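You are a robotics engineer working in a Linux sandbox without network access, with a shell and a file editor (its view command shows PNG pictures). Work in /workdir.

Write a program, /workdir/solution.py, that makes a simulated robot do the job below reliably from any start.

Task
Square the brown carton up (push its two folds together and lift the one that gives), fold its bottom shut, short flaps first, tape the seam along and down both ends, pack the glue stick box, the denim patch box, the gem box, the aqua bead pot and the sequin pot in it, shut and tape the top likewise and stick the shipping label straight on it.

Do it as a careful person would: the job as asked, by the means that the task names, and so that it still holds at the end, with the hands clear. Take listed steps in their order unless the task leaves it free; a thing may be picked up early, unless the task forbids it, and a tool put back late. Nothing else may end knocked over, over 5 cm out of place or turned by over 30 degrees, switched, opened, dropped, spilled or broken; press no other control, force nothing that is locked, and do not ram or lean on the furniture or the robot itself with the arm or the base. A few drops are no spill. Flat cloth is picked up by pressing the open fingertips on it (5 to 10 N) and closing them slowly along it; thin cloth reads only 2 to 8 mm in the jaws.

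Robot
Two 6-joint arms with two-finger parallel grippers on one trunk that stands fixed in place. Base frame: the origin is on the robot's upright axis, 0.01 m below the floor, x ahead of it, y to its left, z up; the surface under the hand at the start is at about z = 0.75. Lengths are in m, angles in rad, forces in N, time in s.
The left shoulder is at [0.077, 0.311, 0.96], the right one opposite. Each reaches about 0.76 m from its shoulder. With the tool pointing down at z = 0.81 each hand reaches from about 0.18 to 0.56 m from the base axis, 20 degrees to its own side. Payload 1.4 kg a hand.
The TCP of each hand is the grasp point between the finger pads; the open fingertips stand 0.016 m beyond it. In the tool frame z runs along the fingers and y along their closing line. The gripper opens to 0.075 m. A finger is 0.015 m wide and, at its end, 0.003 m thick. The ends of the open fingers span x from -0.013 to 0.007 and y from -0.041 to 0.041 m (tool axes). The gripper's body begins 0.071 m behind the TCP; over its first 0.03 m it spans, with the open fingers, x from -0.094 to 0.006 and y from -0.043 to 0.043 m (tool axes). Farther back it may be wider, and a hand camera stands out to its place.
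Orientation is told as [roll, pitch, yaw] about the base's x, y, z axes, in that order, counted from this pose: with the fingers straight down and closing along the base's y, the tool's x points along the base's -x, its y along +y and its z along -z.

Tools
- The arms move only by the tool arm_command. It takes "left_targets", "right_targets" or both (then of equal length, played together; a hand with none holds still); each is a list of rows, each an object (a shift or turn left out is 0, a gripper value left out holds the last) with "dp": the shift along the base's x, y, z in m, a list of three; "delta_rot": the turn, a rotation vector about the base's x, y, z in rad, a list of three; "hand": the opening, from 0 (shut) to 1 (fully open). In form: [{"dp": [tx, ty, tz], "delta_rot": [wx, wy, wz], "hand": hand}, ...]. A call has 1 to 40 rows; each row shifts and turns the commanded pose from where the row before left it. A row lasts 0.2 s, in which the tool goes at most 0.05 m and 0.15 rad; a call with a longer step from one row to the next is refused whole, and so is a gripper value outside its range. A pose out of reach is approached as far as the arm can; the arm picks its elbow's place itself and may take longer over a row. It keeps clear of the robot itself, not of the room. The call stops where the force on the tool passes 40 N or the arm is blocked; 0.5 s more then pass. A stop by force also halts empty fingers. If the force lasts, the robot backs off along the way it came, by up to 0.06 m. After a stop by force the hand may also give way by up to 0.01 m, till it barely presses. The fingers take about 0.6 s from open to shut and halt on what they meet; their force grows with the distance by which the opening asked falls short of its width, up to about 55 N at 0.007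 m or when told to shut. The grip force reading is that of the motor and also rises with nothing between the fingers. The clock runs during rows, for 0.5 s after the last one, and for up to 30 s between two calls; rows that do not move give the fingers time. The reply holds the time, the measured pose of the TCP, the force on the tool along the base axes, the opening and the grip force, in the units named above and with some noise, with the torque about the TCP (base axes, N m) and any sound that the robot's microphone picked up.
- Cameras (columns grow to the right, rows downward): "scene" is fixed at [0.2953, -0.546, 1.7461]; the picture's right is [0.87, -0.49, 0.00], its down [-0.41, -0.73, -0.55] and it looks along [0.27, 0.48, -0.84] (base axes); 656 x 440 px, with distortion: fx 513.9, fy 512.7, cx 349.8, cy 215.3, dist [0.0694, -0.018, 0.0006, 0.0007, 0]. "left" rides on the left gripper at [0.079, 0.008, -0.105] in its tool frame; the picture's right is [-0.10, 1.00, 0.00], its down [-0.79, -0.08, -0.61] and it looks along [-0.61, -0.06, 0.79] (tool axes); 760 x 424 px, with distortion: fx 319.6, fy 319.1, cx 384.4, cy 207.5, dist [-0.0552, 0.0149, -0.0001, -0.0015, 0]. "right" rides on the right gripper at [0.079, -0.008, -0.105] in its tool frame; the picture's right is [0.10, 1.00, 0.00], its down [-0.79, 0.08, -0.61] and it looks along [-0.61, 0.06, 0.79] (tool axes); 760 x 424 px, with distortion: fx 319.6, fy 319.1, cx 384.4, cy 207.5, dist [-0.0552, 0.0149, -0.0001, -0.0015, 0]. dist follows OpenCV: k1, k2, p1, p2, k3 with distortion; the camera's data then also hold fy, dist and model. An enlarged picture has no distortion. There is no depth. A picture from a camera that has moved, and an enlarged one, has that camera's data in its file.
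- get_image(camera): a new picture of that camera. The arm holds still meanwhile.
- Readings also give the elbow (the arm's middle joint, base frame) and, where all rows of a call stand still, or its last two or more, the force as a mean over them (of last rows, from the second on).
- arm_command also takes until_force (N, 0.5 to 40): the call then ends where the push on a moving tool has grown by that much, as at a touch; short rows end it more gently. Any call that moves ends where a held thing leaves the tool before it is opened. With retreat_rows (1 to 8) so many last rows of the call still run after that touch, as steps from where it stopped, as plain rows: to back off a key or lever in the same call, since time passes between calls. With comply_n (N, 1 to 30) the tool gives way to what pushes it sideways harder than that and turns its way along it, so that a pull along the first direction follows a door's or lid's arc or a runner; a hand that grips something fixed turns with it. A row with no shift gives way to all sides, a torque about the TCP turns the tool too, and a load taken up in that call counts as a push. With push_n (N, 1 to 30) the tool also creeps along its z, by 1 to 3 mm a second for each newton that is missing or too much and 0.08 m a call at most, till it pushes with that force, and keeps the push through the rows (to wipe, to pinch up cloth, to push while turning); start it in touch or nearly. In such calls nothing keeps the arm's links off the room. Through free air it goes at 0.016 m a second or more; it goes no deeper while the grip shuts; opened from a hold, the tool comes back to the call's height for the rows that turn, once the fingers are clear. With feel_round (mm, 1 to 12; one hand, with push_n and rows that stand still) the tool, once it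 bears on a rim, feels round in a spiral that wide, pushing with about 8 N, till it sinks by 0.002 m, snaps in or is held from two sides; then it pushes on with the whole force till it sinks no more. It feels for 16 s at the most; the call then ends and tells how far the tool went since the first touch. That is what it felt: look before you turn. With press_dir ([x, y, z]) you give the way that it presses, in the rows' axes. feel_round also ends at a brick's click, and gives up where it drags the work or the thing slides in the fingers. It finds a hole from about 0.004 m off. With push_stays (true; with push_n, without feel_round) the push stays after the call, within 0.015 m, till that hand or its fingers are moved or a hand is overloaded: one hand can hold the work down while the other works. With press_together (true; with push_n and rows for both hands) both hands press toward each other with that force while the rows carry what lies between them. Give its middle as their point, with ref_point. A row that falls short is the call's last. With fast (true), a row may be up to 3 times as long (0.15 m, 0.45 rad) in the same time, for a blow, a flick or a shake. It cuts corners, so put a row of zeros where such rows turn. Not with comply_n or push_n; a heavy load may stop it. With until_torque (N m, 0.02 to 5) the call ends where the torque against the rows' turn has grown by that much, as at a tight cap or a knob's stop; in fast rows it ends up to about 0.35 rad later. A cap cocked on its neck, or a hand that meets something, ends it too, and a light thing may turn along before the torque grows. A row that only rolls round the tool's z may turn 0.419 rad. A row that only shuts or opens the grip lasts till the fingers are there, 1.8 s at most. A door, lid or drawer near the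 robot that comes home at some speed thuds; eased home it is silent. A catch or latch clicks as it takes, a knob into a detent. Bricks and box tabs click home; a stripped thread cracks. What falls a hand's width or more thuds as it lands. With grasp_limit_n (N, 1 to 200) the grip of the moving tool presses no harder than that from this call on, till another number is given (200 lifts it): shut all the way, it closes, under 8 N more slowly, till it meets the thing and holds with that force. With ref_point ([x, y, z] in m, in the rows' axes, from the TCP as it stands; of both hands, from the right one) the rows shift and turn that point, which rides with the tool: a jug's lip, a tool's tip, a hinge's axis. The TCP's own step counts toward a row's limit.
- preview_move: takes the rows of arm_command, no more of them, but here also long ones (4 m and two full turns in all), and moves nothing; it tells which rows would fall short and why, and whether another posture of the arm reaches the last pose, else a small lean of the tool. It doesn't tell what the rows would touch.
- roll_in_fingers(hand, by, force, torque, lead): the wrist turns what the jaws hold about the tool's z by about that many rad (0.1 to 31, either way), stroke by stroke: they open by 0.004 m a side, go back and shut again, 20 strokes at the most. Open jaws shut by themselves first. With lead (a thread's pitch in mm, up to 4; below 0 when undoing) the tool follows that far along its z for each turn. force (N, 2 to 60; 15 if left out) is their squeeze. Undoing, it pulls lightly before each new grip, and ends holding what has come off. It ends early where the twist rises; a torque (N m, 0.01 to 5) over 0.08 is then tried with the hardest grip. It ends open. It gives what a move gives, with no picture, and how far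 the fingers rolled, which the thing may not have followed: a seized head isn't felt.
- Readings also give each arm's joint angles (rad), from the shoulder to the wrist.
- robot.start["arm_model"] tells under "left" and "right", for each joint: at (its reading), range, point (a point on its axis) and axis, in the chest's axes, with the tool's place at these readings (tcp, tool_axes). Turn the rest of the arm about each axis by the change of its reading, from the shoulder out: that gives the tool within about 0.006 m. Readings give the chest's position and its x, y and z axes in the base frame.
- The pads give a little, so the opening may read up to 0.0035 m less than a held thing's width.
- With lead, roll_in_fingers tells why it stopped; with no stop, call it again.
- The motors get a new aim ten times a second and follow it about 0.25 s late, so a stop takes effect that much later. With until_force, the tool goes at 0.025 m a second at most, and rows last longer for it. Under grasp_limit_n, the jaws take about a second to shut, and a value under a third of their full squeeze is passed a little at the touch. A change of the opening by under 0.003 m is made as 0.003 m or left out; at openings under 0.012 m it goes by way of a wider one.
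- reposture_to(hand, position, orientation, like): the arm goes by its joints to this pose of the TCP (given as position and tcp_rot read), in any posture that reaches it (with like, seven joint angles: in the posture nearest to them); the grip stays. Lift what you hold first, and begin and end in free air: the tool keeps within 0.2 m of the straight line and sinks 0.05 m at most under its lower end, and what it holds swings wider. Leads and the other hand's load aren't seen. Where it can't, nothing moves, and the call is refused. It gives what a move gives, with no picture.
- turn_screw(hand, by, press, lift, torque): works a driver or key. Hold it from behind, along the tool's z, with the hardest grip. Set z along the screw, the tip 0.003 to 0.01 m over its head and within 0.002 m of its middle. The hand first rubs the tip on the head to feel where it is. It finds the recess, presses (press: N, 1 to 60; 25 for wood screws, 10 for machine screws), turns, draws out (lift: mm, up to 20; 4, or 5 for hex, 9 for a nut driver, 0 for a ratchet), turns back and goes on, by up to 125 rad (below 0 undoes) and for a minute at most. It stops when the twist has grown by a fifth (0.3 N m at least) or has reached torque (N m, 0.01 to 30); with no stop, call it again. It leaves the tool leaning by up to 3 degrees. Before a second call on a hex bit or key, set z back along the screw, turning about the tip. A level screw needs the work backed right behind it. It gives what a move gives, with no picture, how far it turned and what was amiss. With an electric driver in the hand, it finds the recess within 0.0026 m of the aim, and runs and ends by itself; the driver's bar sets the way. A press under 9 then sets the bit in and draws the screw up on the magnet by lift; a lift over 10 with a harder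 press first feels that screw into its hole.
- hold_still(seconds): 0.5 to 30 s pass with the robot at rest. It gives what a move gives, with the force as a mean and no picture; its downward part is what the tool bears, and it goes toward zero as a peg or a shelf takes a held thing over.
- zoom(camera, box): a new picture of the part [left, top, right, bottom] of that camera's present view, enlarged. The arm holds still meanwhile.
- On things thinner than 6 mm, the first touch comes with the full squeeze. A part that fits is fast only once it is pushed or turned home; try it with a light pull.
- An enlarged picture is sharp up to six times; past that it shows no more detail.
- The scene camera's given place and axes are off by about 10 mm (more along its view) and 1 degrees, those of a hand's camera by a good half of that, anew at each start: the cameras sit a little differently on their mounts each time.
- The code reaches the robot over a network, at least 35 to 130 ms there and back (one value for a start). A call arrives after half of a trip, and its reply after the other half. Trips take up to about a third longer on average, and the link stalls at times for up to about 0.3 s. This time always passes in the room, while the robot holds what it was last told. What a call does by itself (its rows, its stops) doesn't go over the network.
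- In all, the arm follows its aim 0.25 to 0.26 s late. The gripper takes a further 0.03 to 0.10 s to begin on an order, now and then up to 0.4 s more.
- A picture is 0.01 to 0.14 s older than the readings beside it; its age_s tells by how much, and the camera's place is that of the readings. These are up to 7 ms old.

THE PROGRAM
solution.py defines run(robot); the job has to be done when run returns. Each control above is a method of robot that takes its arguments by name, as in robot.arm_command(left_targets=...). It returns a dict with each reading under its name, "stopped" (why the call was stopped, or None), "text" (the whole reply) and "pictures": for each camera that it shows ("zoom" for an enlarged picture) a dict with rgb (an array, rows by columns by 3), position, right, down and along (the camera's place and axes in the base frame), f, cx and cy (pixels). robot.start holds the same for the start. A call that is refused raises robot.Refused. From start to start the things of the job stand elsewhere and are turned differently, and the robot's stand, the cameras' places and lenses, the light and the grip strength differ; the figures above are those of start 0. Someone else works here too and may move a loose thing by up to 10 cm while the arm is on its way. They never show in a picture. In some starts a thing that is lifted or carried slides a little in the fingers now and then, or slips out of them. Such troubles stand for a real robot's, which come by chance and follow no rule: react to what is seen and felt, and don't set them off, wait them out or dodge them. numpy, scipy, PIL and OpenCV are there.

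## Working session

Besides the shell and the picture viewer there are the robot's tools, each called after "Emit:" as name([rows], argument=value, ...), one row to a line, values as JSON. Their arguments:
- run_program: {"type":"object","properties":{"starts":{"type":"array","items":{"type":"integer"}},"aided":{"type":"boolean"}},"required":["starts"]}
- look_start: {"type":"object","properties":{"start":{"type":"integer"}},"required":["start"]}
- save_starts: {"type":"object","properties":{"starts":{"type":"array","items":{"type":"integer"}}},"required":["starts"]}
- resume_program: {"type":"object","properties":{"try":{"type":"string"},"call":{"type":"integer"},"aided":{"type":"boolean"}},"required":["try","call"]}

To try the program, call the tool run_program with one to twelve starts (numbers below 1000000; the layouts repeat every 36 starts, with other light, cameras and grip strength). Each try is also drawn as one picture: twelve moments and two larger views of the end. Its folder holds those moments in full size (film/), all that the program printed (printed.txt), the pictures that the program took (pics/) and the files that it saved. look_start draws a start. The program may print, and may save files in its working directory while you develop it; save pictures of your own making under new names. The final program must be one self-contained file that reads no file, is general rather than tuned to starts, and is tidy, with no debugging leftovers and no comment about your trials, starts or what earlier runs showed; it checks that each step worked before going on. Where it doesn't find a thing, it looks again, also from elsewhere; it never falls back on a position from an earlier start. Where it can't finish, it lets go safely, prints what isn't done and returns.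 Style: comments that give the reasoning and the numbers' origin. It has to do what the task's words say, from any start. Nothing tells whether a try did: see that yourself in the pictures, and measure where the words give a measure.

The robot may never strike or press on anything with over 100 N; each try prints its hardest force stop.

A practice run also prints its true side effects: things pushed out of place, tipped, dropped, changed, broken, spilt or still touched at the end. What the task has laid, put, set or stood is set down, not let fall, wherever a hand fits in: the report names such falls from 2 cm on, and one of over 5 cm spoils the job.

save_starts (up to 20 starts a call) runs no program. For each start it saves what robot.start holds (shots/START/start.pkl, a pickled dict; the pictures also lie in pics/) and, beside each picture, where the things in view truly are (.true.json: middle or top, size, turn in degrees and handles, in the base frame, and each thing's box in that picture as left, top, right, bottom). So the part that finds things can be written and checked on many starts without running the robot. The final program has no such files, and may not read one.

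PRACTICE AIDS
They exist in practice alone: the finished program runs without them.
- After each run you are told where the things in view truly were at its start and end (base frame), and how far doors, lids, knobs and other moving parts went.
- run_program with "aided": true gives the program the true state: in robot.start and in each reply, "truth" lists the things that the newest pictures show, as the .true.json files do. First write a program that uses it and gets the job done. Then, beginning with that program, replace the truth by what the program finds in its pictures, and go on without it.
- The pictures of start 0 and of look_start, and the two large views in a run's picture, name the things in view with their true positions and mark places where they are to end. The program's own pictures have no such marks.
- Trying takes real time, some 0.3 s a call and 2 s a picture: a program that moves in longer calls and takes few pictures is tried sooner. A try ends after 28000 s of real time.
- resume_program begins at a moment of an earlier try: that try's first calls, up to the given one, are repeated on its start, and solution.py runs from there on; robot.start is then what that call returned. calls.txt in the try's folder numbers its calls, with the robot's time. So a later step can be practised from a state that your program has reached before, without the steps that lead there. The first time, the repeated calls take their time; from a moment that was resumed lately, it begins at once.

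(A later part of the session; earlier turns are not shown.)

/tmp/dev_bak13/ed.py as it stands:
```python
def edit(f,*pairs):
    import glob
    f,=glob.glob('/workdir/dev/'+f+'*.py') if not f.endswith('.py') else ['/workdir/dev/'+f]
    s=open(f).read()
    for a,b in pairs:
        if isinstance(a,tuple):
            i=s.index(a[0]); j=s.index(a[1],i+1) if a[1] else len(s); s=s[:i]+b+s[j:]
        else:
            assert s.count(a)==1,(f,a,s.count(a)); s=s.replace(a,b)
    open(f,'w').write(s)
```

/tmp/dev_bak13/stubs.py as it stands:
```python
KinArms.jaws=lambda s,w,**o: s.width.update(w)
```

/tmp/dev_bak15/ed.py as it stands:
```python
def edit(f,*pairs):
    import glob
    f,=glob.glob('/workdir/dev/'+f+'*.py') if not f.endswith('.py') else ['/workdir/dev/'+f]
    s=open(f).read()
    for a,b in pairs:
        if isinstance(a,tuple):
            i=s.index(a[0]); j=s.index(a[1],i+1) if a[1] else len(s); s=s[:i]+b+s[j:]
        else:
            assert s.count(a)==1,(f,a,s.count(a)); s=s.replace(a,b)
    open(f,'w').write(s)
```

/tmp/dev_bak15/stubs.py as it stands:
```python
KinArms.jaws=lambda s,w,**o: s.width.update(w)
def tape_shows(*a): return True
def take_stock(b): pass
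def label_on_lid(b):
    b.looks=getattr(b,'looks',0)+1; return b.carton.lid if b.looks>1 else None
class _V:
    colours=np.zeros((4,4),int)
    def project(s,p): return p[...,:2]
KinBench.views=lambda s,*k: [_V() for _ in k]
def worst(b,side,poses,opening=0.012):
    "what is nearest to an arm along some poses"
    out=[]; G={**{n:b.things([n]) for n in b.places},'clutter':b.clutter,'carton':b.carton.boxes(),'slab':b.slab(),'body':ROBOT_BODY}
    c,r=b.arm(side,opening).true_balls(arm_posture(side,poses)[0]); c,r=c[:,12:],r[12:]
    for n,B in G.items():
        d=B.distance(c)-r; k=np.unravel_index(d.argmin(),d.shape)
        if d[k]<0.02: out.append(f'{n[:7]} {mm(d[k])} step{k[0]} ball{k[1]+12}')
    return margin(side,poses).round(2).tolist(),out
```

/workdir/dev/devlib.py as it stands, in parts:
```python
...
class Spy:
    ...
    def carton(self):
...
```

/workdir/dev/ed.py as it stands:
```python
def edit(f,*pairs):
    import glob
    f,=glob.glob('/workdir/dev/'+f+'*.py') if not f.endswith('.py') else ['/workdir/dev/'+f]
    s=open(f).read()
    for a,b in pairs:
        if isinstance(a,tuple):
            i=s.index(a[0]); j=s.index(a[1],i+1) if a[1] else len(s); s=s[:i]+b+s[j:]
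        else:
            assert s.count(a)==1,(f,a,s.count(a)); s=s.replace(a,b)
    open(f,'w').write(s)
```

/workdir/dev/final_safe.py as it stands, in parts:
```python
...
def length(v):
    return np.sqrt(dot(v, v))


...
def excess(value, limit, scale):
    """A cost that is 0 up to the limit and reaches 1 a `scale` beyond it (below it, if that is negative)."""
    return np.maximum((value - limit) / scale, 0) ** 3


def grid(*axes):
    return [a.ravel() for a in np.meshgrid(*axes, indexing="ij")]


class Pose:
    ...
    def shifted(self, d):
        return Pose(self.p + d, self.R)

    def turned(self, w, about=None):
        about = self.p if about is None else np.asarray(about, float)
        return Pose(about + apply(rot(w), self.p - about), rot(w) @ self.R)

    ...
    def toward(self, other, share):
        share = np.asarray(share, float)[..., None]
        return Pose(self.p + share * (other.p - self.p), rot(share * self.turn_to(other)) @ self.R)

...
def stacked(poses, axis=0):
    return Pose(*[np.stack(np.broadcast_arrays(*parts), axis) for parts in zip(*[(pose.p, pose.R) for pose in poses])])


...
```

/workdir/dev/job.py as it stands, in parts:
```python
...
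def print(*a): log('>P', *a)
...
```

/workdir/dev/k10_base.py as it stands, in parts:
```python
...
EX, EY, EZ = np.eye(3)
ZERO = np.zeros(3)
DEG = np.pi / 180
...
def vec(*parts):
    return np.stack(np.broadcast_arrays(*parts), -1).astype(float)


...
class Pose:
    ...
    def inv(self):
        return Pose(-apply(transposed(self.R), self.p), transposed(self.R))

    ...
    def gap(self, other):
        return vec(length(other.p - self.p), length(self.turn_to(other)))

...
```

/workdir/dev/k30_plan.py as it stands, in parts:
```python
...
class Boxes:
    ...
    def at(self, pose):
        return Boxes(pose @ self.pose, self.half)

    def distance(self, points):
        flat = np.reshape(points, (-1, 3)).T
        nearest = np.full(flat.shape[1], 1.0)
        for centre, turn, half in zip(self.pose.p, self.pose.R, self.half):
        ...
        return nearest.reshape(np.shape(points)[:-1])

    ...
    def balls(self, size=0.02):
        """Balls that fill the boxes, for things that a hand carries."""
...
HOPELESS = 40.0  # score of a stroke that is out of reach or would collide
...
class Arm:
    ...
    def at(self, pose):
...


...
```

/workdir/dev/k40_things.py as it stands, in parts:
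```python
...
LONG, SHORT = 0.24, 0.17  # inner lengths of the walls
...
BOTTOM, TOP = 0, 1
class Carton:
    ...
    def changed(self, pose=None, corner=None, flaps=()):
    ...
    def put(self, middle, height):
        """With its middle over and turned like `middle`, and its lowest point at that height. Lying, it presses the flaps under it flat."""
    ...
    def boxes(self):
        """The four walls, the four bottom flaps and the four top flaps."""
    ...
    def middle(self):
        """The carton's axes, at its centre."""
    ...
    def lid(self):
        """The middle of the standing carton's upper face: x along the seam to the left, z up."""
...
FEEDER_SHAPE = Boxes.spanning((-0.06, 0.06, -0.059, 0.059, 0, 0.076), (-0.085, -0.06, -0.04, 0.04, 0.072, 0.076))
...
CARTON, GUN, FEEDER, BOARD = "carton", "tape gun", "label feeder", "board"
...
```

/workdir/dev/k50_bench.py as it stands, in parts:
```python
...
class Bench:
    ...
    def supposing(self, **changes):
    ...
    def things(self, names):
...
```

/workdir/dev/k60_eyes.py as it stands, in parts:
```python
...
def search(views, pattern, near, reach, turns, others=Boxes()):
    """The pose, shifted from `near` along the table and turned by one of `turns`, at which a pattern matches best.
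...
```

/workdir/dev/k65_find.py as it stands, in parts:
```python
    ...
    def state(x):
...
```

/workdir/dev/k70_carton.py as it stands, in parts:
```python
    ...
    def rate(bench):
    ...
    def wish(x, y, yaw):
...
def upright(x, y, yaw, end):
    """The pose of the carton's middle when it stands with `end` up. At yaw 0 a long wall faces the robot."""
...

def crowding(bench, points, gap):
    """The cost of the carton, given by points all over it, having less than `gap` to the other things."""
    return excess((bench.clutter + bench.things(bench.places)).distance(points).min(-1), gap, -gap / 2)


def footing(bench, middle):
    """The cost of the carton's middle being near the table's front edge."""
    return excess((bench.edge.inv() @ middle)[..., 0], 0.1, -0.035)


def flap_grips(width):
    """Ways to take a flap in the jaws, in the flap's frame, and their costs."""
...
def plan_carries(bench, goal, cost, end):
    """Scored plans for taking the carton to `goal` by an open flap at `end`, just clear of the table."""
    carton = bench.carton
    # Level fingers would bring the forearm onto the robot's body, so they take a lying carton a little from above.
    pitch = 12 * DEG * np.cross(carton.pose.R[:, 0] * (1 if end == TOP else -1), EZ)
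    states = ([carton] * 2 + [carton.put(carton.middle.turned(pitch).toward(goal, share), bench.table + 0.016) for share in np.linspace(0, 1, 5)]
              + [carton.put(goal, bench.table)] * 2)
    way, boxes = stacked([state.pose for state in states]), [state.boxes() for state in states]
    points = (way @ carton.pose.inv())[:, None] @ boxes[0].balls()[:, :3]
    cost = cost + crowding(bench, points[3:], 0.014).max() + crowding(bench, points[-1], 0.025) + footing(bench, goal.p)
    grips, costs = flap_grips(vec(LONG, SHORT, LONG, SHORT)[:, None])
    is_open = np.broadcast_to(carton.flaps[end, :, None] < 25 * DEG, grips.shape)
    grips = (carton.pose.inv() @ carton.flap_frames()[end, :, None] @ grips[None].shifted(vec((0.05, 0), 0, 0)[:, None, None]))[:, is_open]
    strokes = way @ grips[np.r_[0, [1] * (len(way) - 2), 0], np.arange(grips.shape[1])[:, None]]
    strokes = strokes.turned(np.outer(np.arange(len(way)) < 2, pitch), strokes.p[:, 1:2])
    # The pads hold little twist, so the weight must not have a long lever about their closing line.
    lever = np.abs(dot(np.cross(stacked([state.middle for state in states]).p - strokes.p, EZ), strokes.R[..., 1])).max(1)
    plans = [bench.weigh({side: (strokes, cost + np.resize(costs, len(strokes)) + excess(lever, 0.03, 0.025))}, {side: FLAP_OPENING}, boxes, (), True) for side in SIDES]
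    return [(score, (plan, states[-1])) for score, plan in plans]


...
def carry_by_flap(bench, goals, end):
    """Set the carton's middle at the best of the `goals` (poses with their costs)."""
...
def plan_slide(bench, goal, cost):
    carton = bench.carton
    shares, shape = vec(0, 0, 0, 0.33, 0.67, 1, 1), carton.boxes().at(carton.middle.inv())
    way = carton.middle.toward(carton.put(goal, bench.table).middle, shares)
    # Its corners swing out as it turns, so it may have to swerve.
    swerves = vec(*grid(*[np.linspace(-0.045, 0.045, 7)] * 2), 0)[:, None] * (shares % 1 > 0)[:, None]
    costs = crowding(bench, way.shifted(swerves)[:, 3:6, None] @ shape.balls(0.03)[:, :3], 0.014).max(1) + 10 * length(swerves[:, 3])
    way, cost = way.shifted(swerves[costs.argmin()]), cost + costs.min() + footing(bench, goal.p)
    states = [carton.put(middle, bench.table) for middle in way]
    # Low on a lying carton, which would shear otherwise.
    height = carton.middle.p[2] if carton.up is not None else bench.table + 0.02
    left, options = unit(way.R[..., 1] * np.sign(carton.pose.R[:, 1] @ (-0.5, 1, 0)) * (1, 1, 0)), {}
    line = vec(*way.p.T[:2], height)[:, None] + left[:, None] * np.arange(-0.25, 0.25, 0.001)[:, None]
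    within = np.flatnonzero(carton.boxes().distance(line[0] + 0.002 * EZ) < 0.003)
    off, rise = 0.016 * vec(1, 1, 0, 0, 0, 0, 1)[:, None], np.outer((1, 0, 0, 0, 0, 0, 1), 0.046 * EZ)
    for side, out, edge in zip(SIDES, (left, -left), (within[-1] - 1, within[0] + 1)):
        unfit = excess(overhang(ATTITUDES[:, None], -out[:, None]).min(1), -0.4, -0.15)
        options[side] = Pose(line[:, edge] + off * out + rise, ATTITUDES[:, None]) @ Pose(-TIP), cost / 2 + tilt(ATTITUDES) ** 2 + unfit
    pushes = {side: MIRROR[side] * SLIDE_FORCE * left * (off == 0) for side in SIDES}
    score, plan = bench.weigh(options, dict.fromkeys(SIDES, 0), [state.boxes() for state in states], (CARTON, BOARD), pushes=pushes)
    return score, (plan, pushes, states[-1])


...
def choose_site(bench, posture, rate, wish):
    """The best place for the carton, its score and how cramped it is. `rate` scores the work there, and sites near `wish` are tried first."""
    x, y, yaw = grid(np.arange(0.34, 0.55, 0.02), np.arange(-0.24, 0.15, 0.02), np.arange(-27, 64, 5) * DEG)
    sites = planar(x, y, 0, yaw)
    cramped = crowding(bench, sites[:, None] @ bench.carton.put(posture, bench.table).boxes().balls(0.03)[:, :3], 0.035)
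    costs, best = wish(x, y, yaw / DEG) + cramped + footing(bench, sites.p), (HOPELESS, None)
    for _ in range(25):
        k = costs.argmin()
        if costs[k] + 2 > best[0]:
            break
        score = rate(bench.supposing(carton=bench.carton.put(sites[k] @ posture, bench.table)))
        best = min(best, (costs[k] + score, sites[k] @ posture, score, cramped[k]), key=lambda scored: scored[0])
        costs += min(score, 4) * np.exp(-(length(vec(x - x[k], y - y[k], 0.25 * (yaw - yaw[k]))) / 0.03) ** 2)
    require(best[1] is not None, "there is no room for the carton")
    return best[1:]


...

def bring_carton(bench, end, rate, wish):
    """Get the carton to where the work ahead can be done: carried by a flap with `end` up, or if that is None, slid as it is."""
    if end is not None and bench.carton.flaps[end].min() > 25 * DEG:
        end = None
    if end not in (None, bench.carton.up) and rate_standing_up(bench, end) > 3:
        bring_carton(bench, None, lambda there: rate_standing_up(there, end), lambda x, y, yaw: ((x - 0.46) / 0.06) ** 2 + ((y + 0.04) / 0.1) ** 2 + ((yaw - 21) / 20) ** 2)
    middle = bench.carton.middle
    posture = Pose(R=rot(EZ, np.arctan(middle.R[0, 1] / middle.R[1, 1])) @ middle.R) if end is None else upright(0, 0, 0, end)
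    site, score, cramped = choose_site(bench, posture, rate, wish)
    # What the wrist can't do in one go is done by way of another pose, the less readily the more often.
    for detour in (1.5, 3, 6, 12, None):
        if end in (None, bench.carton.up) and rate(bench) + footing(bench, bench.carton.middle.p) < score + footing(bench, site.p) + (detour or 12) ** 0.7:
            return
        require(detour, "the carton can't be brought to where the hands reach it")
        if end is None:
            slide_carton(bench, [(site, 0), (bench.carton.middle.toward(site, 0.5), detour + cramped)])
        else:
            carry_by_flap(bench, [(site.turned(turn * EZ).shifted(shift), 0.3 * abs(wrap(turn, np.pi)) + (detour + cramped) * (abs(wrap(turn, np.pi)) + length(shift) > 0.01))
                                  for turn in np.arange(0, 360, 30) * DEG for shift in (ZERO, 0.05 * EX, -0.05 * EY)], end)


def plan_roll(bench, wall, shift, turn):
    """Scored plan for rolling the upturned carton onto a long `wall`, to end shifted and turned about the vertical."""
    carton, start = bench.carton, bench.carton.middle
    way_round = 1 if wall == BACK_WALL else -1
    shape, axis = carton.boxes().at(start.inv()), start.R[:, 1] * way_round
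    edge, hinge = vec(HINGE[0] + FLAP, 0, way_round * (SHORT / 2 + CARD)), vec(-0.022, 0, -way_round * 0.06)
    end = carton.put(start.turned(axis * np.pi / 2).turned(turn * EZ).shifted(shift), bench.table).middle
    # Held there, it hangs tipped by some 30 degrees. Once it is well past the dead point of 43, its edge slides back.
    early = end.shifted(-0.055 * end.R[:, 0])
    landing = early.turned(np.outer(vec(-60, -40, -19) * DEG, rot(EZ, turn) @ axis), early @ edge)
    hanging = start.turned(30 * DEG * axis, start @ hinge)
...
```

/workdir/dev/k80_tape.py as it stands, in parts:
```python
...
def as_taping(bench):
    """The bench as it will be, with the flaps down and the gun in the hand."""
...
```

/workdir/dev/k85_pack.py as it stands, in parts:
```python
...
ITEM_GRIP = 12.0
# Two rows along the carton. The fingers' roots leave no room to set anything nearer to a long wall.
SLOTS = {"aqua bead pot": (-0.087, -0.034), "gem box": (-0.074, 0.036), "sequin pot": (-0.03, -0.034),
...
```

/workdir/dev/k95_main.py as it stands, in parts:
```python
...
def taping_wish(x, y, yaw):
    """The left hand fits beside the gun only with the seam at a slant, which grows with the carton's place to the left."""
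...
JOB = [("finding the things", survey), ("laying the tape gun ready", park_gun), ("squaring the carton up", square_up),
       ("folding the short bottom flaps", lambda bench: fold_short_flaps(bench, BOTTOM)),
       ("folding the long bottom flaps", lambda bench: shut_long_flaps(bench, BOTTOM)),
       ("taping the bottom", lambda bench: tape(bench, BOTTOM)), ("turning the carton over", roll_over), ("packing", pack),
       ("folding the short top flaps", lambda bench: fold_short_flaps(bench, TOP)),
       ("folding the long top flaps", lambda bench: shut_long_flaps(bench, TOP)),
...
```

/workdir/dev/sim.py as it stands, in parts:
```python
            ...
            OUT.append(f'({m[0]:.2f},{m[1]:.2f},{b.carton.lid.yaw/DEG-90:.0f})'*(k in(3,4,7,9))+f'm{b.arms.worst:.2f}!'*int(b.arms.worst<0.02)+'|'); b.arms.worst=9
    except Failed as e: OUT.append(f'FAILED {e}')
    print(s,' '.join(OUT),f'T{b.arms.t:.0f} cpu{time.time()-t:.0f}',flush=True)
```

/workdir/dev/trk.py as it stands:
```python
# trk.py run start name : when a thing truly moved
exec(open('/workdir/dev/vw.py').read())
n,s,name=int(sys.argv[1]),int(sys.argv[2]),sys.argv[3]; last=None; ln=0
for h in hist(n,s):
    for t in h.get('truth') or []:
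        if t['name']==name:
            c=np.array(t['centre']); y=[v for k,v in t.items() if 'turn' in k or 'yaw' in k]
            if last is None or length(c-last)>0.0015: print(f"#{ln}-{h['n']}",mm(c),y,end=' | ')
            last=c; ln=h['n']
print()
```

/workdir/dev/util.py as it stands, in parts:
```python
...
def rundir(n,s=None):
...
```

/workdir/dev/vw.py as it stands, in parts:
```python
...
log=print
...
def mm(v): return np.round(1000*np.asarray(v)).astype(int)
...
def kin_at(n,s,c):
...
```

```bash
cd /workdir && cat > /tmp/t2.py <<'E'
__name__='x'; exec(open('/workdir/dev/sim.py').read()); OUT=[]
n,s,c=map(int,sys.argv[1:4])
b=kin_at(n,s,c)
print({k:(mm(v.p),round(v.yaw/DEG)) for k,v in b.places.items()}, mm(b.carton.middle.p), b.carton.lid.yaw/DEG-90)
R=[]; t0=time.time()
label=FEEDER_SHAPE[1:].at(b.places[FEEDER])
for x,y,yaw in zip(*grid(np.arange(0.38,0.53,0.02),np.arange(-0.22,0.15,0.03),np.arange(18,70,7.5))):
    t=b.supposing(carton=b.carton.put(upright(x,y,yaw*DEG,TOP),b.table))
    pts=t.carton.boxes().balls(0.01)[:,:3]
    d=label.distance(pts).min()
    if d<0.015 or crowding(b,pts,0.035)>3 or abs(yaw-54-120*y)>22: continue
    t=as_taping(t); sc=[]
    for p in (plan_first_end, plan_straddle, plan_pin):
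        sc.append(p(t)[0])
        if sum(sc)>9: break
    else: R.append((round(sum(sc),1),mm(x),mm(y),yaw,np.round(sc,1),mm(d),round(taping_wish(x,y,yaw),1)))
for r in sorted(R,key=lambda r:r[0])[:22]: print(*r)
print(time.time()-t0)
E
export OMP_NUM_THREADS=1 OPENBLAS_NUM_THREADS=1; grep "STEP 9" runs/079_start1023/log.txt runs/079_start1021/log.txt; python3 /tmp/t2.py 79 1019 817
```

```text
runs/079_start1023/log.txt:> STEP 9 #1029 t=2143
runs/079_start1021/log.txt:> STEP 9 #814 t=1612
{'label feeder': (array([ 631, -197,  730]), 5), 'board': (array([336, 362, 731]), -174), 'tape gun': (array([ 420, -489,  731]), 40)} [ 395 -123  783] 31.707768684076967
1.1 400 -160 25.5 [0.  0.  1.1] 22 7.4
1.4 400 -190 25.5 [0.  0.  1.4] 26 8.4
1.6 400 -130 25.5 [0.  0.  1.5] 19 7.4
2.4 400 -220 18.0 [0.  0.  2.4] 49 12.2
2.4 400 -220 25.5 [0.  0.  2.4] 39 10.4
2.6 380 -190 18.0 [0.3 0.4 1.8] 59 13.7
2.6 380 -160 18.0 [0.5 0.1 2. ] 52 13.8
2.8 420 -220 25.5 [0.4 0.  2.4] 21 8.8
5.2 380 -130 25.5 [0.3 0.  4.9] 38 9.9
5.2 400 -190 18.0 [0.1 0.  5.1] 40 11.3
5.3 380 -160 25.5 [0.1 0.  5.2] 41 9.8
6.2 380 -220 18.0 [0.  4.3 1.9] 68 14.6
6.2 380 -190 25.5 [0.  0.  6.2] 45 10.8
6.3 420 -220 18.0 [0.  0.  6.3] 31 10.6
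6.8 460 20 48.0 [4.5 0.  2.3] 62 3.1
7.2 420 -70 33.0 [4.  0.  3.2] 27 4.0
7.4 440 20 48.0 [3.5 0.  3.9] 78 2.8
7.6 380 -220 25.5 [0.  0.3 7.3] 57 12.8
7.7 400 -100 25.5 [0.2 0.  7.5] 16 8.5
9.0 480 20 48.0 [5.7 0.  3.2] 50 4.2
74.96748185157776
```

```bash
cd /workdir && sed -n 21,70p dev/k30_plan.py; sed -n 117,223p dev/k30_plan.py; grep -n "class Pose" -A62 dev/k10_base.py; for r in 072 073 078 079; do for d in runs/${r}_start*; do awk '/^> STEP 10/,/^> STEP 11/' $d/log.txt | grep "C (" | tail -1 | sed -E 's/.*C (\([^)]*\)).*moved (d\[[^]]*\] r[-0-9]*).*/\1\2/; s/  +/ /g; s/0\./\./g' | tr '\n' ' '; done; done
```

```text
class Boxes:
    """Oriented boxes: a stack of poses with their half sizes."""

    def __init__(self, pose=Pose(np.zeros((0, 3))), half=np.zeros((0, 3))):
        self.pose = Pose(np.reshape(pose.p, (-1, 3)), np.reshape(pose.R, (-1, 3, 3)))
        self.half = np.reshape(half, (-1, 3))

    @classmethod
    def spanning(cls, *ranges):
        """From (x0, x1, y0, y1, z0, z1) for each box."""
        ranges = np.reshape(ranges, (-1, 3, 2))
        return cls(Pose(ranges.mean(-1)), np.ptp(ranges, axis=-1) / 2)

    def __add__(self, other):
        pose = Pose(np.vstack([self.pose.p, other.pose.p]), np.vstack([self.pose.R, other.pose.R]))
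        return Boxes(pose, np.vstack([self.half, other.half]))

    def __getitem__(self, index):
        return Boxes(self.pose[index], self.half[index])

    def at(self, pose):
        return Boxes(pose @ self.pose, self.half)

    def distance(self, points):
        flat = np.reshape(points, (-1, 3)).T
        nearest = np.full(flat.shape[1], 1.0)
        for centre, turn, half in zip(self.pose.p, self.pose.R, self.half):
            out = np.abs(turn.T @ flat - (centre @ turn)[:, None]) - half[:, None]
            nearest = np.minimum(nearest, np.sqrt((np.maximum(out, 0) ** 2).sum(0)) + np.minimum(out.max(0), 0))
        return nearest.reshape(np.shape(points)[:-1])

    def hide(self, eye, points):
        """Which points lie behind one of the boxes, taken as thin sheets."""
        near, far = self.pose.inv() @ eye, self.pose.inv() @ points[..., None, :]
        share = near[:, 2:] / (near[:, 2:] - far[..., 2:])
        return ((np.abs(share - 0.5) < 0.5) & (np.abs(near + share * (far - near)) < self.half)).all(-1).any(-1)

    def corners(self):
        return self.pose[:, None] @ (self.half[:, None] * vec(*grid(*[(-1, 1)] * 3)))

    def balls(self, size=0.02):
        """Balls that fill the boxes, for things that a hand carries."""
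        found = []
        for pose, half in zip(self.pose, self.half):
            radius = np.clip(half.min(), 0.005, size)
            inner = np.maximum(half - radius, 0)
            points = vec(*grid(*[np.linspace(-h, h, int(np.ceil(h / size - 0.2)) + 1) for h in inner]))
            found.append(np.c_[pose @ (points - points.mean(0)), np.full(len(points), radius)])
        return np.vstack(found)

class Space:
    """What an `arm` has to keep clear of.

    `avoid` is never to be touched. `work` may be touched by the fingertips and the load, and come the
    closer to the hand the nearer it is to the tips. `other` holds the other arm's balls, if it is near.
    """

    def __init__(self, arm, avoid, work=Boxes(), other=None):
        self.side, self.arm, self.avoid, self.work, self.other = arm.side, arm, avoid, work, other

    def spare(self, q, firmness=1):
        """By how much (m) each posture is clearer than it needs to be. Overlaps with `avoid` count `firmness` times."""
        (centres, radii), sent = self.arm.true_balls(q), self.arm.sent_balls(q)
        own = slice(AT_TIP, len(radii) - len(self.arm.load))
        from_tip = length(centres[..., own, :] - centres[..., :2, :].mean(-2, keepdims=True)) - self.arm.opening / 2
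        gaps = (self.avoid + ROBOT_BODY).distance(centres) - radii
        spares = [np.minimum(gaps, firmness * gaps) - 0.012,
                  self.work.distance(centres[..., own, :]) - radii[own] - np.clip(0.15 * (from_tip - 0.06), -0.005, 0.012),
                  3 * (ROBOT_BODY.distance(sent[0]) - sent[1] - 0.013)]
        if self.other:
            # The robot wants some 0.015 round the links, 0.03 to a finger, and each command leads by 0.006 for friction.
            thinner, thicker = np.sort(np.broadcast_arrays(sent[1][:, None], sent[1]), 0) - self.arm.berth
            wanted = 0.005 + (thicker > HAND_BALLS[:, 3].max()) * np.maximum(0.043 - thinner, 0.025)
            spares += [gaps_between((centres, radii), self.other[0]).min(-1) - 0.016,
                       2 * (gaps_between(sent, self.other[1]) - wanted).min(-1)]
        return np.min([spare.min(-1) for spare in spares], 0)

    def route(self, start, goal):
        """A clear way between two poses as a list of poses."""
        rng = np.random.default_rng(0)
        ends = np.clip(arm_posture(self.side, stacked([start, goal]))[0], JOINT_LOW, JOINT_HIGH)
        firmness = 6  # a finger that goes right through a flap overlaps it by a few millimetres only
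        at_ends = np.minimum(self.spare(ends, firmness) - 0.002, 0.006)
        shares = np.linspace(0, 1, 37)[1:, None]
        shares -= 0.09 * np.sin(2 * np.pi * shares)  # closer together near the ends, where there is least room
        # Each way runs through two postures. The first ones tried are straight on, raised, and drawn in toward the shoulder.
        both = stacked([start, goal])
        up, back = (values[:, None, None] for values in grid((0.03, 0.07, 0.12, 0.2), (0, 0.2, 0.4)))
        tries = np.concatenate([[np.linspace(*ends, 4)[1:3]], arm_posture(self.side, both.shifted(up * EZ + back * (ARM_ROOT[self.side] - both.p) * (1, 1, 0)))[0]])
        for attempt in range(20):
            tries = np.clip(tries, np.minimum(JOINT_LOW + (0.1, 0.1, 0.5, 0.1, 0.1, 0.1), ends.min(0)),
                            np.maximum(JOINT_HIGH - 0.1, ends.max(0)))
            legs = np.diff(np.insert(tries, (0, 2), ends, axis=1), axis=1)
            spans = length(legs * (2, 2, 1.5, 1, 1, 0.4))[:, None] + 1e-9
            q = ends[0] + np.clip((shares * spans.sum(-1, keepdims=True) - spans.cumsum(-1)) / spans + 1, 0, 1) @ legs
            poses = tool_pose(self.side, q)
            away = length(poses.p[..., None, :] - both.p)
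            need = np.minimum((at_ends * np.exp(-(away / 0.05) ** 2 * (at_ends < 0)) + 0.15 * away).min(-1), 0.012)
            short = np.maximum(need - self.spare(q, firmness), 0)
            # The rows give poses, not joints, so the way must not need a second posture for any of them.
            short += 0.05 * (np.abs(arm_posture(self.side, poses)[0] - q).max(-1) > 0.01)
            best = (300 * (short.max(1) + 3 * short.mean(1)) + spans.sum((1, 2))).argsort()[:4]
            if short[best[0]].max() < 0.002 and attempt != 1:
                break
            spread = rng.choice([0.05, 0.15, 0.4], (56, 1, 1))
            noise = rng.normal(size=(56, 2, 6)) * 0.7 + rng.normal(size=(56, 1, 6)) * 0.7
            tries = np.concatenate([tries[best], tries[np.repeat(best, (26, 10, 10, 10))] + spread * noise])
        if short[best[0]].max() > 0.014:
            raise Failed(f"the {self.side} hand has no clear way to {np.round(goal.p, 3)}")
        return list(poses[best[0]][:-1]) + [goal]


def best_stroke(spaces, strokes, cost):
    """Index and score of the best among strokes, a (candidates, steps) stack of TCP poses, with a space per step.

    To its `cost` is added: 0 if it is well within reach and clear, about 1 where it only just is, more beyond.
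    """
    bound = np.broadcast_to(cost, len(strokes)).astype(float)
    room = np.full(len(strokes), np.inf)
    for step in range(len(spaces)):
        alive = np.flatnonzero((room > 0) & (bound < HOPELESS))
        room[alive] = np.minimum(room[alive], margin(spaces[0].side, strokes[alive, step]))
    bound += np.where(room > 0, excess(room, 0.25, -0.16) + excess(room, 0.04, -0.025), HOPELESS)
    order, best = np.argsort(bound), (0, HOPELESS)
    steps = list(range(len(spaces)))
    for first in range(0, len(order), 150):
        batch = order[first:first + 150]
        if bound[batch[0]] >= best[1]:
            break
        score = bound[batch]
        for step in list(steps):
            space = spaces[step]
            spare = space.spare(arm_posture(space.side, strokes[batch, step])[0])
            score = np.maximum(score, bound[batch] + excess(spare, 0.008, -0.012))
            keep = score < best[1]
            batch, score = batch[keep], score[keep]
            if keep.mean() < 0.5:  # the step that rules out most is tried first from now on
                steps.insert(0, steps.pop(steps.index(step)))
            if not len(batch):
                break
        else:
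            best = batch[score.argmin()], score.min()
    return best


def tilt(R):
    return np.arccos(np.clip(-R[..., 2, 2], -1, 1))


def overhang(R, toward, up=EZ):
    """By what angle the shut fingers lean out over their tip in a direction. One of their edges slopes by 42 degrees."""
    edges = apply(R[..., None, :, :], [[0, 0.13, -1], [0, -0.13, -1], [-0.9, 0.13, -1], [-0.9, -0.13, -1]])
    return np.arctan2(dot(edges, toward), dot(edges, up)).max(-1)


# The ways to hold the hand among which a step chooses.
ATTITUDES = down(*grid(np.arange(-165, 181, 15) * DEG, np.arange(-40, 101, 10) * DEG, np.arange(-70, 71, 10) * DEG))
84:class Pose:
85-    """A rigid frame, or a stack of them: origin p and axes R (columns)."""
86-
87-    def __init__(self, p=ZERO, R=np.eye(3)):
88-        p, R = np.asarray(p, float), np.asarray(R, float)
89-        self.shape = np.broadcast_shapes(p.shape[:-1], R.shape[:-2])
90-        self.p, self.R = np.broadcast_to(p, self.shape + (3,)), np.broadcast_to(R, self.shape + (3, 3))
91-
92-    def __matmul__(self, other):
93-        if isinstance(other, Pose):
94-            return Pose(self @ other.p, self.R @ other.R)
95-        return self.p + apply(self.R, other)
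96-
97-    def __getitem__(self, index):
98-        return Pose(self.p[index], self.R[index])
99-
100-    def __len__(self):
101-        return self.shape[0]
102-
103-    def inv(self):
104-        return Pose(-apply(transposed(self.R), self.p), transposed(self.R))
105-
106-    def shifted(self, d):
107-        return Pose(self.p + d, self.R)
108-
109-    def turned(self, w, about=None):
110-        about = self.p if about is None else np.asarray(about, float)
111-        return Pose(about + apply(rot(w), self.p - about), rot(w) @ self.R)
112-
113-    def turn_to(self, other):
114-        return rotvec(other.R @ transposed(self.R))
115-
116-    def toward(self, other, share):
117-        share = np.asarray(share, float)[..., None]
118-        return Pose(self.p + share * (other.p - self.p), rot(share * self.turn_to(other)) @ self.R)
119-
120-    def gap(self, other):
121-        return vec(length(other.p - self.p), length(self.turn_to(other)))
122-
123-    @property
124-    def yaw(self):
125-        return np.arctan2(self.R[..., 1, 0], self.R[..., 0, 0])
126-
127-
128-def stacked(poses, axis=0):
129-    return Pose(*[np.stack(np.broadcast_arrays(*parts), axis) for parts in zip(*[(pose.p, pose.R) for pose in poses])])
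130-
131-
132-def planar(x, y, z, yaw):
133-    return Pose(vec(x, y, z), rot(EZ, yaw))
134-
135-
136-def nudge(change):
137-    """The pose that six numbers stand for: a shift and a rotation vector."""
138-    return Pose(change[..., :3], rot(change[..., 3:6]))
139-
140-
141-def axes(z, x):
142-    """Right-handed axes from their z and roughly their x. For a tool: the fingers and the camera's side."""
143-    z = unit(z)
144-    x = unit(x - z * dot(x, z)[..., None])
145-    return vec(x, np.cross(z, x), z)
146-
(.492,-.027,58)d[16 -4 0] r6 (.479,-.013,58)d[23 -4 1] r10 (.461,-.048,59)d[21 -6 0] r10 (.447,-.138,46)d[ 24 -17 0] r10 (.439,-.130,43)d[ 4 -1 0] r4 (.445,-.034,52)d[ 5 -1 0] r4 (.467,-.090,51)d[17 -9 0] r6 (.430,-.084,45)d[19 0 0] r9 (.449,-.081,46)d[ 8 -2 0] r4 (.451,-.088,51)d[13 -5 0] r7 (.451,-.092,51)d[16 -5 0] r10 (.440,-.077,49)d[ 7 -4 0] r3 (.446,-.044,51)d[6 2 0] r4 (.446,-.092,47)d[ 9 -2 0] r4 (.456,-.040,55)d[ 9 -2 0] r5 (.450,-.049,53)d[11 -3 0] r4 (.452,-.093,49)d[11 -4 0] r5 (.435,-.077,51)d[11 -7 0] r7 (.412,-.142,34)d[-2 3 0] r0 (.441,-.121,43)d[ 8 -11 0] r4 (.439,-.051,52)d[ 5 -1 0] r3 (.440,-.079,51)d[14 -8 0] r9 (.497,-.036,64)d[25 -5 0] r10 (.438,-.109,45)d[ 9 -4 0] r4 (.449,-.125,42)d[3 0 0] r3 (.454,-.090,49)d[11 -4 0] r5 (.448,-.058,51)d[ 7 -6 0] r3 (.418,-.160,40)d[15 -2 0] r7 (.460,-.038,55)d[15 -4 0] r8 (.464,-.168,38)d[-4 5 0] r1 (.459,-.125,44)d[3 1 0] r3 (.450,-.053,55)d[13 -7 0] r5 (.448,-.081,47)d[ 1 -5 0] r2 (.448,-.145,46)d[ 14 -18 0] r5 (.465,-.043,56)d[20 -5 0] r9 (.449,-.092,51)d[13 -5 0] r6 (.430,-.163,38)d[ 15 -18 0] r4 (.451,-.041,52)d[11 -4 0] r5 (.437,-.080,47)d[ 5 -5 0] r3 (.467,-.004,66)d[19 -6 0] r9 (.476,-.027,59)d[32 2 0] r15 (.453,-.132,48)d[15 -4 0] r9 (.441,-.077,50)d[11 -4 0] r5 (.450,-.132,49)d[17 -5 0] r10 
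```

```bash
cd /workdir && for s in 1023 1021; do awk '/^> STEP 8/,/^> STEP 10/' runs/079_start$s/log.txt | grep -E "C \(|^>" | sed -E 's/  +/ /g; s/up1 c[0-9]* 90,90,90,90//; s/ c-?[0-9]* f.*//; s/0\./\./g; s/the carton//; s/moved//' | cut -c1-90 | tr '\n' ' '; echo; done; for d in runs/07[2389]_start*; do echo -n "${d##*start}:$(grep -c '^> \(carry\|slide\) the' $d/log.txt) "; done
```

```text
> STEP 8 #848 t=1699 > #865 C (.408,-.155,-25)  1,-24,1,-21 |  d[8 5 1] r2 > carry  4.1 > #881 C (.386,-.211,32)  1,-24,1,-21 |  d[-14 -1 1] r1 > carry  7.1 > #898 C (.393,-.206,4)  1,-24,1,-21 |  d[-7 4 1] r1 > carry  8.1 > #914 C (.380,-.157,30)  1,-24,1,-18 |  d[-20 3 1] r3 >P While folding the short top flaps:  can't be brought to where the hands reach it. > #927 C (.380,-.157,30)  1,-24,1,-18 |  d[-4 0 1] r0 > #943 C (.389,-.213,3)  1,-24,1,-18 |  d[-11 -3 1] r0 > carry  4.1 > #954 C (.389,-.213,3)  1,-24,1,-18 |  d[-5 1 1] r0 > #954 has_ carton > carry  4.1 > #971 C (.392,-.213,32)  1,-24,1,-18 |  d[-8 -3 1] r1 > carry  7.1 > #987 C (.388,-.210,4)  1,-24,1,-18 |  d[-12 0 1] r1 > carry  8.1 > #1003 C (.379,-.156,30)  1,-24,1,-18 |  d[-21 4 1] r3 > #1029 C (.373,-.146,30)  1,79,1,86 |  d[-11 10 0] r0 > STEP 9 #1029 t=2143 > #1046 C (.416,-.002,60)  1,79,1,86 |  d[-24 -2 1] r2 > #1064 C (.434,-.007,58)  1,79,1,86 |  d[-6 -7 1] r0 > #1080 C (.434,-.006,57)  1,79,1,86 |  d[-6 -6 1] r1 > #1099 C (.433,-.008,57)  1,79,1,86 |  d[-7 -8 1] r1 >P While folding the long top flaps:  can't be brought to where the hands reach it. > #1112 C (.433,-.008,57)  1,79,1,86 |  d[-4 0 0] r0 > #1129 C (.434,-.008,58)  1,79,1,86 |  d[-6 -8 1] r0 > #1145 C (.432,-.004,57)  1,79,1,86 |  d[-8 -4 1] r1 > #1162 C (.432,-.005,58)  1,79,1,86 |  d[-8 -5 1] r0 > #1178 C (.434,-.008,57)  1,79,1,86 |  d[-6 -8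 1] r1 >P While folding the long top flaps:  can't be brought to where the hands reach it. > #1191 C (.434,-.008,57)  1,79,1,86 |  d[-4 1 0] r0 > #1208 C (.435,-.007,58)  1,79,1,86 |  d[-5 -7 1] r0 > #1224 C (.433,-.007,57)  1,79,1,86 |  d[-7 -7 1] r1 > #1241 C (.434,-.008,58)  1,79,1,86 |  d[-6 -8 1] r0 > #1257 C (.434,-.006,57)  1,79,1,86 |  d[-6 -6 1] r1 >P While folding the long top flaps:  can't be brought to where the hands reach it. > #1270 C (.434,-.006,57)  1,79,1,86 |  d[-2 1 1] r0 > #1286 C (.436,.002,58)  1,79,-1,86 |  d[-4 2 1] r0 > #1359 C (.435,.009,59)  53,88,53,88 |  d[-5 7 0] r1 > STEP 10 #1359 t=2890 
> STEP 8 #696 t=1361 > #713 C (.427,-.037,47)  1,-24,1,-23 |  d[-13 3 0] r1 > #729 C (.432,-.037,48)  1,-24,1,-22 |  d[-8 3 0] r0 > #745 C (.428,-.033,48)  1,-24,1,-20 |  d[-12 7 0] r0 > #761 C (.429,-.032,48)  1,-24,1,-18 |  d[-11 8 0] r0 >P While folding the short top flaps:  can't be brought to where the hands reach it. > #774 C (.429,-.032,48)  1,-24,1,-18 |  d[0 0 0] r0 > #790 C (.434,-.070,44)  1,-24,1,-18 |  d[-6 10 0] r1 > #814 C (.427,-.063,44)  1,80,1,86 |  d[-8 6 0] r1 > STEP 9 #814 t=1612 > #830 C (.433,-.048,48)  1,80,1,86 |  d[-7 -8 0] r0 > #901 C (.431,-.048,49)  53,89,53,89 |  d[-3 0 0] r2 > STEP 10 #901 t=1768 
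37:0 43:3 45:1 50:1 56:0 57:0 60:0 63:0 66:0 67:0 69:0 71:0 100:0 101:0 103:0 104:0 106:0 112:11 113:0 117:0 119:6 125:0 130:0 131:0 1008:0 1009:0 1010:0 1012:0 1013:0 1014:0 1015:3 1023:2 1032:0 1065:0 112:0 131:0 1008:0 1012:0 1016:0 1018:0 1019:9 1021:0 1022:0 1023:7 1024:0 1025:0 1027:0 1065:0 
```

```bash
cd /workdir && cp -r dev /tmp/dev_079 && cat > /tmp/e.py <<'E'
exec(open('/workdir/dev/ed.py').read())
edit('k70',
(('def crowding(bench','def footing'),'''def room_for_carton(bench, points):
    """How far points are from the other things. The carton strays by some 0.025 when carried or taped, and a touch would buckle the label."""
    label = FEEDER_SHAPE[1].at(bench.places[FEEDER])
    return np.minimum((bench.clutter + bench.things(bench.places)).distance(points), label.distance(points) - 0.025)


def crowding(bench, points, gap):
    """The cost of the carton, given by points all over it, having less than `gap` to the other things."""
    return excess(room_for_carton(bench, points).min(-1, initial=gap), gap, -gap / 2)


def swerve(bench, points):
    """The carton's corners swing out as it turns. The shift that best clears the `points` that it takes up midway, and the cost then."""
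    shifts = vec(*grid(*[np.linspace(-0.045, 0.045, 7)] * 2), 0)
    costs = crowding(bench, points[room_for_carton(bench, points) < 0.08] + shifts[:, None], 0.014) + 10 * length(shifts)
    return shifts[costs.argmin()], costs.min()


'''),
(('    states = ([carton] * 2 + [carton.put(carton.middle.turned(pitch)','    grips, costs = flap_grips(vec(LONG'),
'''    lifted = [carton.put(carton.middle.turned(pitch).toward(goal, share), bench.table + 0.016) for share in np.linspace(0, 1, 5)]
    points = stacked([state.pose for state in lifted])[:, None] @ carton.boxes().at(carton.pose.inv()).balls()[:, :3]
    aside, hindrance = swerve(bench, points[1:-1])
    lifted[1:-1] = [state.changed(state.pose.shifted(aside)) for state in lifted[1:-1]]
    states = [carton] * 2 + lifted + [carton.put(goal, bench.table)] * 2
    way, boxes = stacked([state.pose for state in states]), [state.boxes() for state in states]
    cost = cost + hindrance + crowding(bench, points[-1], 0.025) + footing(bench, goal.p)
'''),
(('    # Its corners swing out as it turns, so it may have to swerve.','    states = [carton.put(middle, bench.table) for middle in way]\n    # Low'),
'''    aside, hindrance = swerve(bench, way[3:5, None] @ shape)
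    cost = cost + hindrance + crowding(bench, way[-1] @ shape, 0.014) + footing(bench, goal.p)
    way = way.shifted(np.outer(shares % 1 > 0, aside))
'''),
('carton.boxes().at(carton.middle.inv())\n    way = carton.middle.toward','carton.boxes().at(carton.middle.inv()).balls(0.03)[:, :3]\n    way = carton.middle.toward'),
('''    costs, best = wish(x, y, yaw / DEG) + cramped + footing(bench, sites.p), (HOPELESS, None)
    for _ in range(25):''','''    unwished = wish(x, y, yaw / DEG)
    costs, best = np.minimum(unwished, np.sqrt(2 * unwished)) + cramped + footing(bench, sites.p), (HOPELESS, None)
    for _ in range(80):'''),
('''def bring_carton(bench, end, rate, wish):''','''def stopovers(bench, site, cost):
    """Poses about a site, other than the one that the carton has, and their costs."""
    for turn, shift in itertools.product(np.arange(-150, 181, 30) * DEG, (ZERO, 0.05 * EX, -0.05 * EY)):
        pose = site.turned(turn * EZ).shifted(shift)
        if (bench.carton.put(pose, bench.table).middle.gap(bench.carton.middle) > (0.025, 0.2)).any():
            yield pose, cost + 0.3 * abs(turn)


def bring_carton(bench, end, rate, wish):'''),
('''    # What the wrist can't do in one go''','''    aim = site
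    # What the wrist can't do in one go'''),
(('            carry_by_flap(bench, [(site.turned','\n\ndef plan_roll'),'''            carry_by_flap(bench, [(aim, 0), *stopovers(bench, aim, detour + cramped)], end)
            # It sags in the hand and lands some millimetres off, in much the same way each time.
            miss = (site.p - bench.carton.middle.p) * (1, 1, 0)
            aim = aim.shifted(0.6 * miss * (length(miss) < 0.03))
'''))
E
python3 /tmp/e.py; cat > /tmp/t3.py <<'E'
__name__='x'; exec(open('/workdir/dev/sim.py').read()); OUT=[]
_cs=choose_site
def choose_site(b,p,rate,wish):
    n=[0]; t=time.time()
    def r(x): n[0]+=1; return rate(x)
    site,sc,cr=_cs(b,p,r,wish); OUT.append(f'<site {mm(site.p[:2])} {b.carton.put(site,b.table).lid.yaw/DEG-90:.0f} s{sc:.1f} c{cr:.1f} n{n[0]} {time.time()-t:.0f}s>'); return site,sc,cr
for a in sys.argv[1:]:
    n,s,k0=map(int,a.split(':')); import re
    c=int(re.search(rf'> STEP {k0} #(\d+)',open(rundir(n,s)+'/log.txt').read())[1]); b=kin_at(n,s,c); OUT=[]
    try:
        for k,(what,step) in list(enumerate(JOB))[k0:]:
            step(b); OUT.append('|')
    except Failed as e: OUT.append(f'FAILED {e}')
    print(a,*OUT,flush=True)
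E
export OMP_NUM_THREADS=1 OPENBLAS_NUM_THREADS=1; (python3 /tmp/t3.py 79:1019:8 & python3 /tmp/t3.py 79:1023:8 79:1021:8; wait)
```

```text
79:1019:8 <site [ 400 -220] 23 s3.6 c0.1 n50 82s> carry:0.7 fold-short-flaps:0.8 | <site [ 400 -220] 23 s2.8 c0.1 n37 43s> fold-long-flap:0.7 shut-long-flap:0.2 shut-long-flap:0.4 | take-tape-gun:0.0 tape-seam:2.1 | <site [480  40] 48 s2.1 c0.0 n2 3s> slide:1.2 take-label:1.7 stick-label-on:0.4 press-label-on:0.5 press-label-on:0.5 |
79:1023:8 <site [ 380 -220] 23 s3.6 c0.0 n51 87s> carry:0.6 fold-short-flaps:0.8 | <site [ 380 -220] 23 s2.8 c0.0 n39 45s> fold-long-flap:0.7 shut-long-flap:0.3 shut-long-flap:0.3 | take-tape-gun:0.0 tape-seam:2.1 | <site [460  60] 33 s3.2 c0.0 n10 11s> slide:0.7 take-label:2.8 stick-label-on:0.4 press-label-on:0.4 press-label-on:0.4 |
79:1021:8 <site [440 -40] 48 s3.5 c0.0 n3 5s> carry:0.1 fold-short-flaps:1.9 | <site [440 -40] 48 s1.6 c0.0 n1 1s> fold-long-flap:0.3 shut-long-flap:0.2 shut-long-flap:0.1 | take-tape-gun:0.0 tape-seam:1.3 | <site [460  40] 58 s2.1 c0.1 n4 4s> slide:0.7 take-label:1.5 stick-label-on:0.6 press-label-on:0.2 press-label-on:0.2 |
```

```bash
cd /workdir && dev/X 79 1023 11 | head -12; python3 dev/trk.py 79 1023 'shipping label' | tr '|' '\n' | tail -22 | tr '\n' '|'; cat dev/Q; cat dev/ev.py | head -30; for d in runs/07[2389]_start*; do echo -n "${d##*start}:$(awk '/^> STEP 11/,/^> STEP 12/' $d/log.txt | grep -c 'has_moved carton') "; done
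```

```text
> STEP 11 #1457 t=3095
> #1462 C (.467,-.004,66) up1 c90 90,90,90,90 90,90,90,90 | moved d[-3 1 0] r0 c1 f-0@1 
> stick the label on 3.8
> #1495 C (.467,-.004,66) up1 c90 90,90,90,90 90,90,90,90 | moved d[-4 -1 0] r0 c0 f-0@1 
> #1495 has_moved carton
> stick the label on 3.9
> #1504 C (.467,-.004,66) up1 c90 90,90,90,90 90,90,90,90 | moved d[-3 -1 0] r0 c0 f-0@1 
> #1504 has_moved carton
> stick the label on 3.9
> #1556 C (.465,-.003,66) up1 c91 90,90,90,90 90,90,90,90 | moved d[-5 0 0] r1 c1 f-0@1 
>P While sticking the label on: the label is not straight.
> #1569 C (.465,-.003,66) up1 c90 90,90,90,90 90,90,90,90 | moved d[-3 1 0] r0 c1 f-0@1 
 #1487-1488 [508 -68 878] [-114.0] | #1488-1489 [514 -70 888] [-114.0] | #1491-1492 [ 377 -155  949] [-100.0] | #1496-1497 [512 -79 883] [-120.0] | #1497-1498 [514 -79 888] [-120.0] | #1500-1501 [ 377 -158  941] [-102.0] | #1501-1502 [ 379 -158  941] [-102.0] | #1505-1506 [512 -92 882] [-130.0] | #1506-1507 [515 -91 893] [-130.0] | #1507-1508 [515 -92 890] [-131.0] | #1508-1509 [513 -95 880] [-131.0] | #1509-1510 [515 -95 883] [-130.0] | #1510-1511 [495 -89 847] [-131.0] | #1518-1519 [494 -89 846] [-131.0] | #1586-1587 [491 -89 842] [-132.0] | #1648-1649 [492 -91 842] [-132.0] | #1701-1702 [494 -92 842] [-132.0] | #1752-1753 [499 -97 842] [-131.0] | #1790-1791 [ 501 -100  842] [-130.0] | #1835-1836 [ 503 -102  842] [-130.0] | #1841-1842 [ 504 -103  842] [-130.0] | |#!/bin/bash
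W=${W:-230} /workdir/dev/P "$@" | grep -v repo | sed -E 's/ r\[[-0-9 ]*\]//g; s/ w\.0//g; s/ W=[0-9.]*$//; s/\| seen.*//'
# ev.py run start call [scale] : the views of the event that ends at that call
import sys
exec(open('/workdir/dev/vw.py').read())
rows=[]
for a in sys.argv[2:]:
    s,call=map(int,a.split(':')); n=int(sys.argv[1])
    E=pickle.load(open(rundir(n,s)+'/events.pkl','rb')); L=pickle.load(open(rundir(n,s)+'/views.pkl','rb'))
    e=min(E,key=lambda e:abs(e['n']-call)); ns={x['n'] for x in L[e['views'][0]:e['views'][1]]} if e['n']==call else {x['n'] for x in [x for x in L if x['n']<=call][-2:]}
    V=run_views(n,s,lambda x:x['n'] in ns)[:2]
    rows.append(np.hstack([v.rgb for v in (V*2)[:2]]))
cv2.imwrite('/workdir/dev/m.png',cv2.resize(np.vstack(rows),None,fx=float(os.environ.get('K',.7)),fy=float(os.environ.get('K',.7)),interpolation=cv2.INTER_AREA)[...,::-1])
37:0 43:0 45:0 50:0 56:0 57:0 60:1 63:0 66:0 67:0 69:0 71:0 100:0 101:0 103:0 104:0 106:0 112:0 113:0 117:2 119:0 125:0 130:0 131:0 1008:0 1009:0 1010:0 1012:0 1013:0 1014:0 1015:0 1023:0 1032:0 1065:0 112:0 131:0 1008:1 1012:0 1016:0 1018:0 1019:0 1021:0 1022:0 1023:2 1024:0 1025:0 1027:0 1065:0 
```

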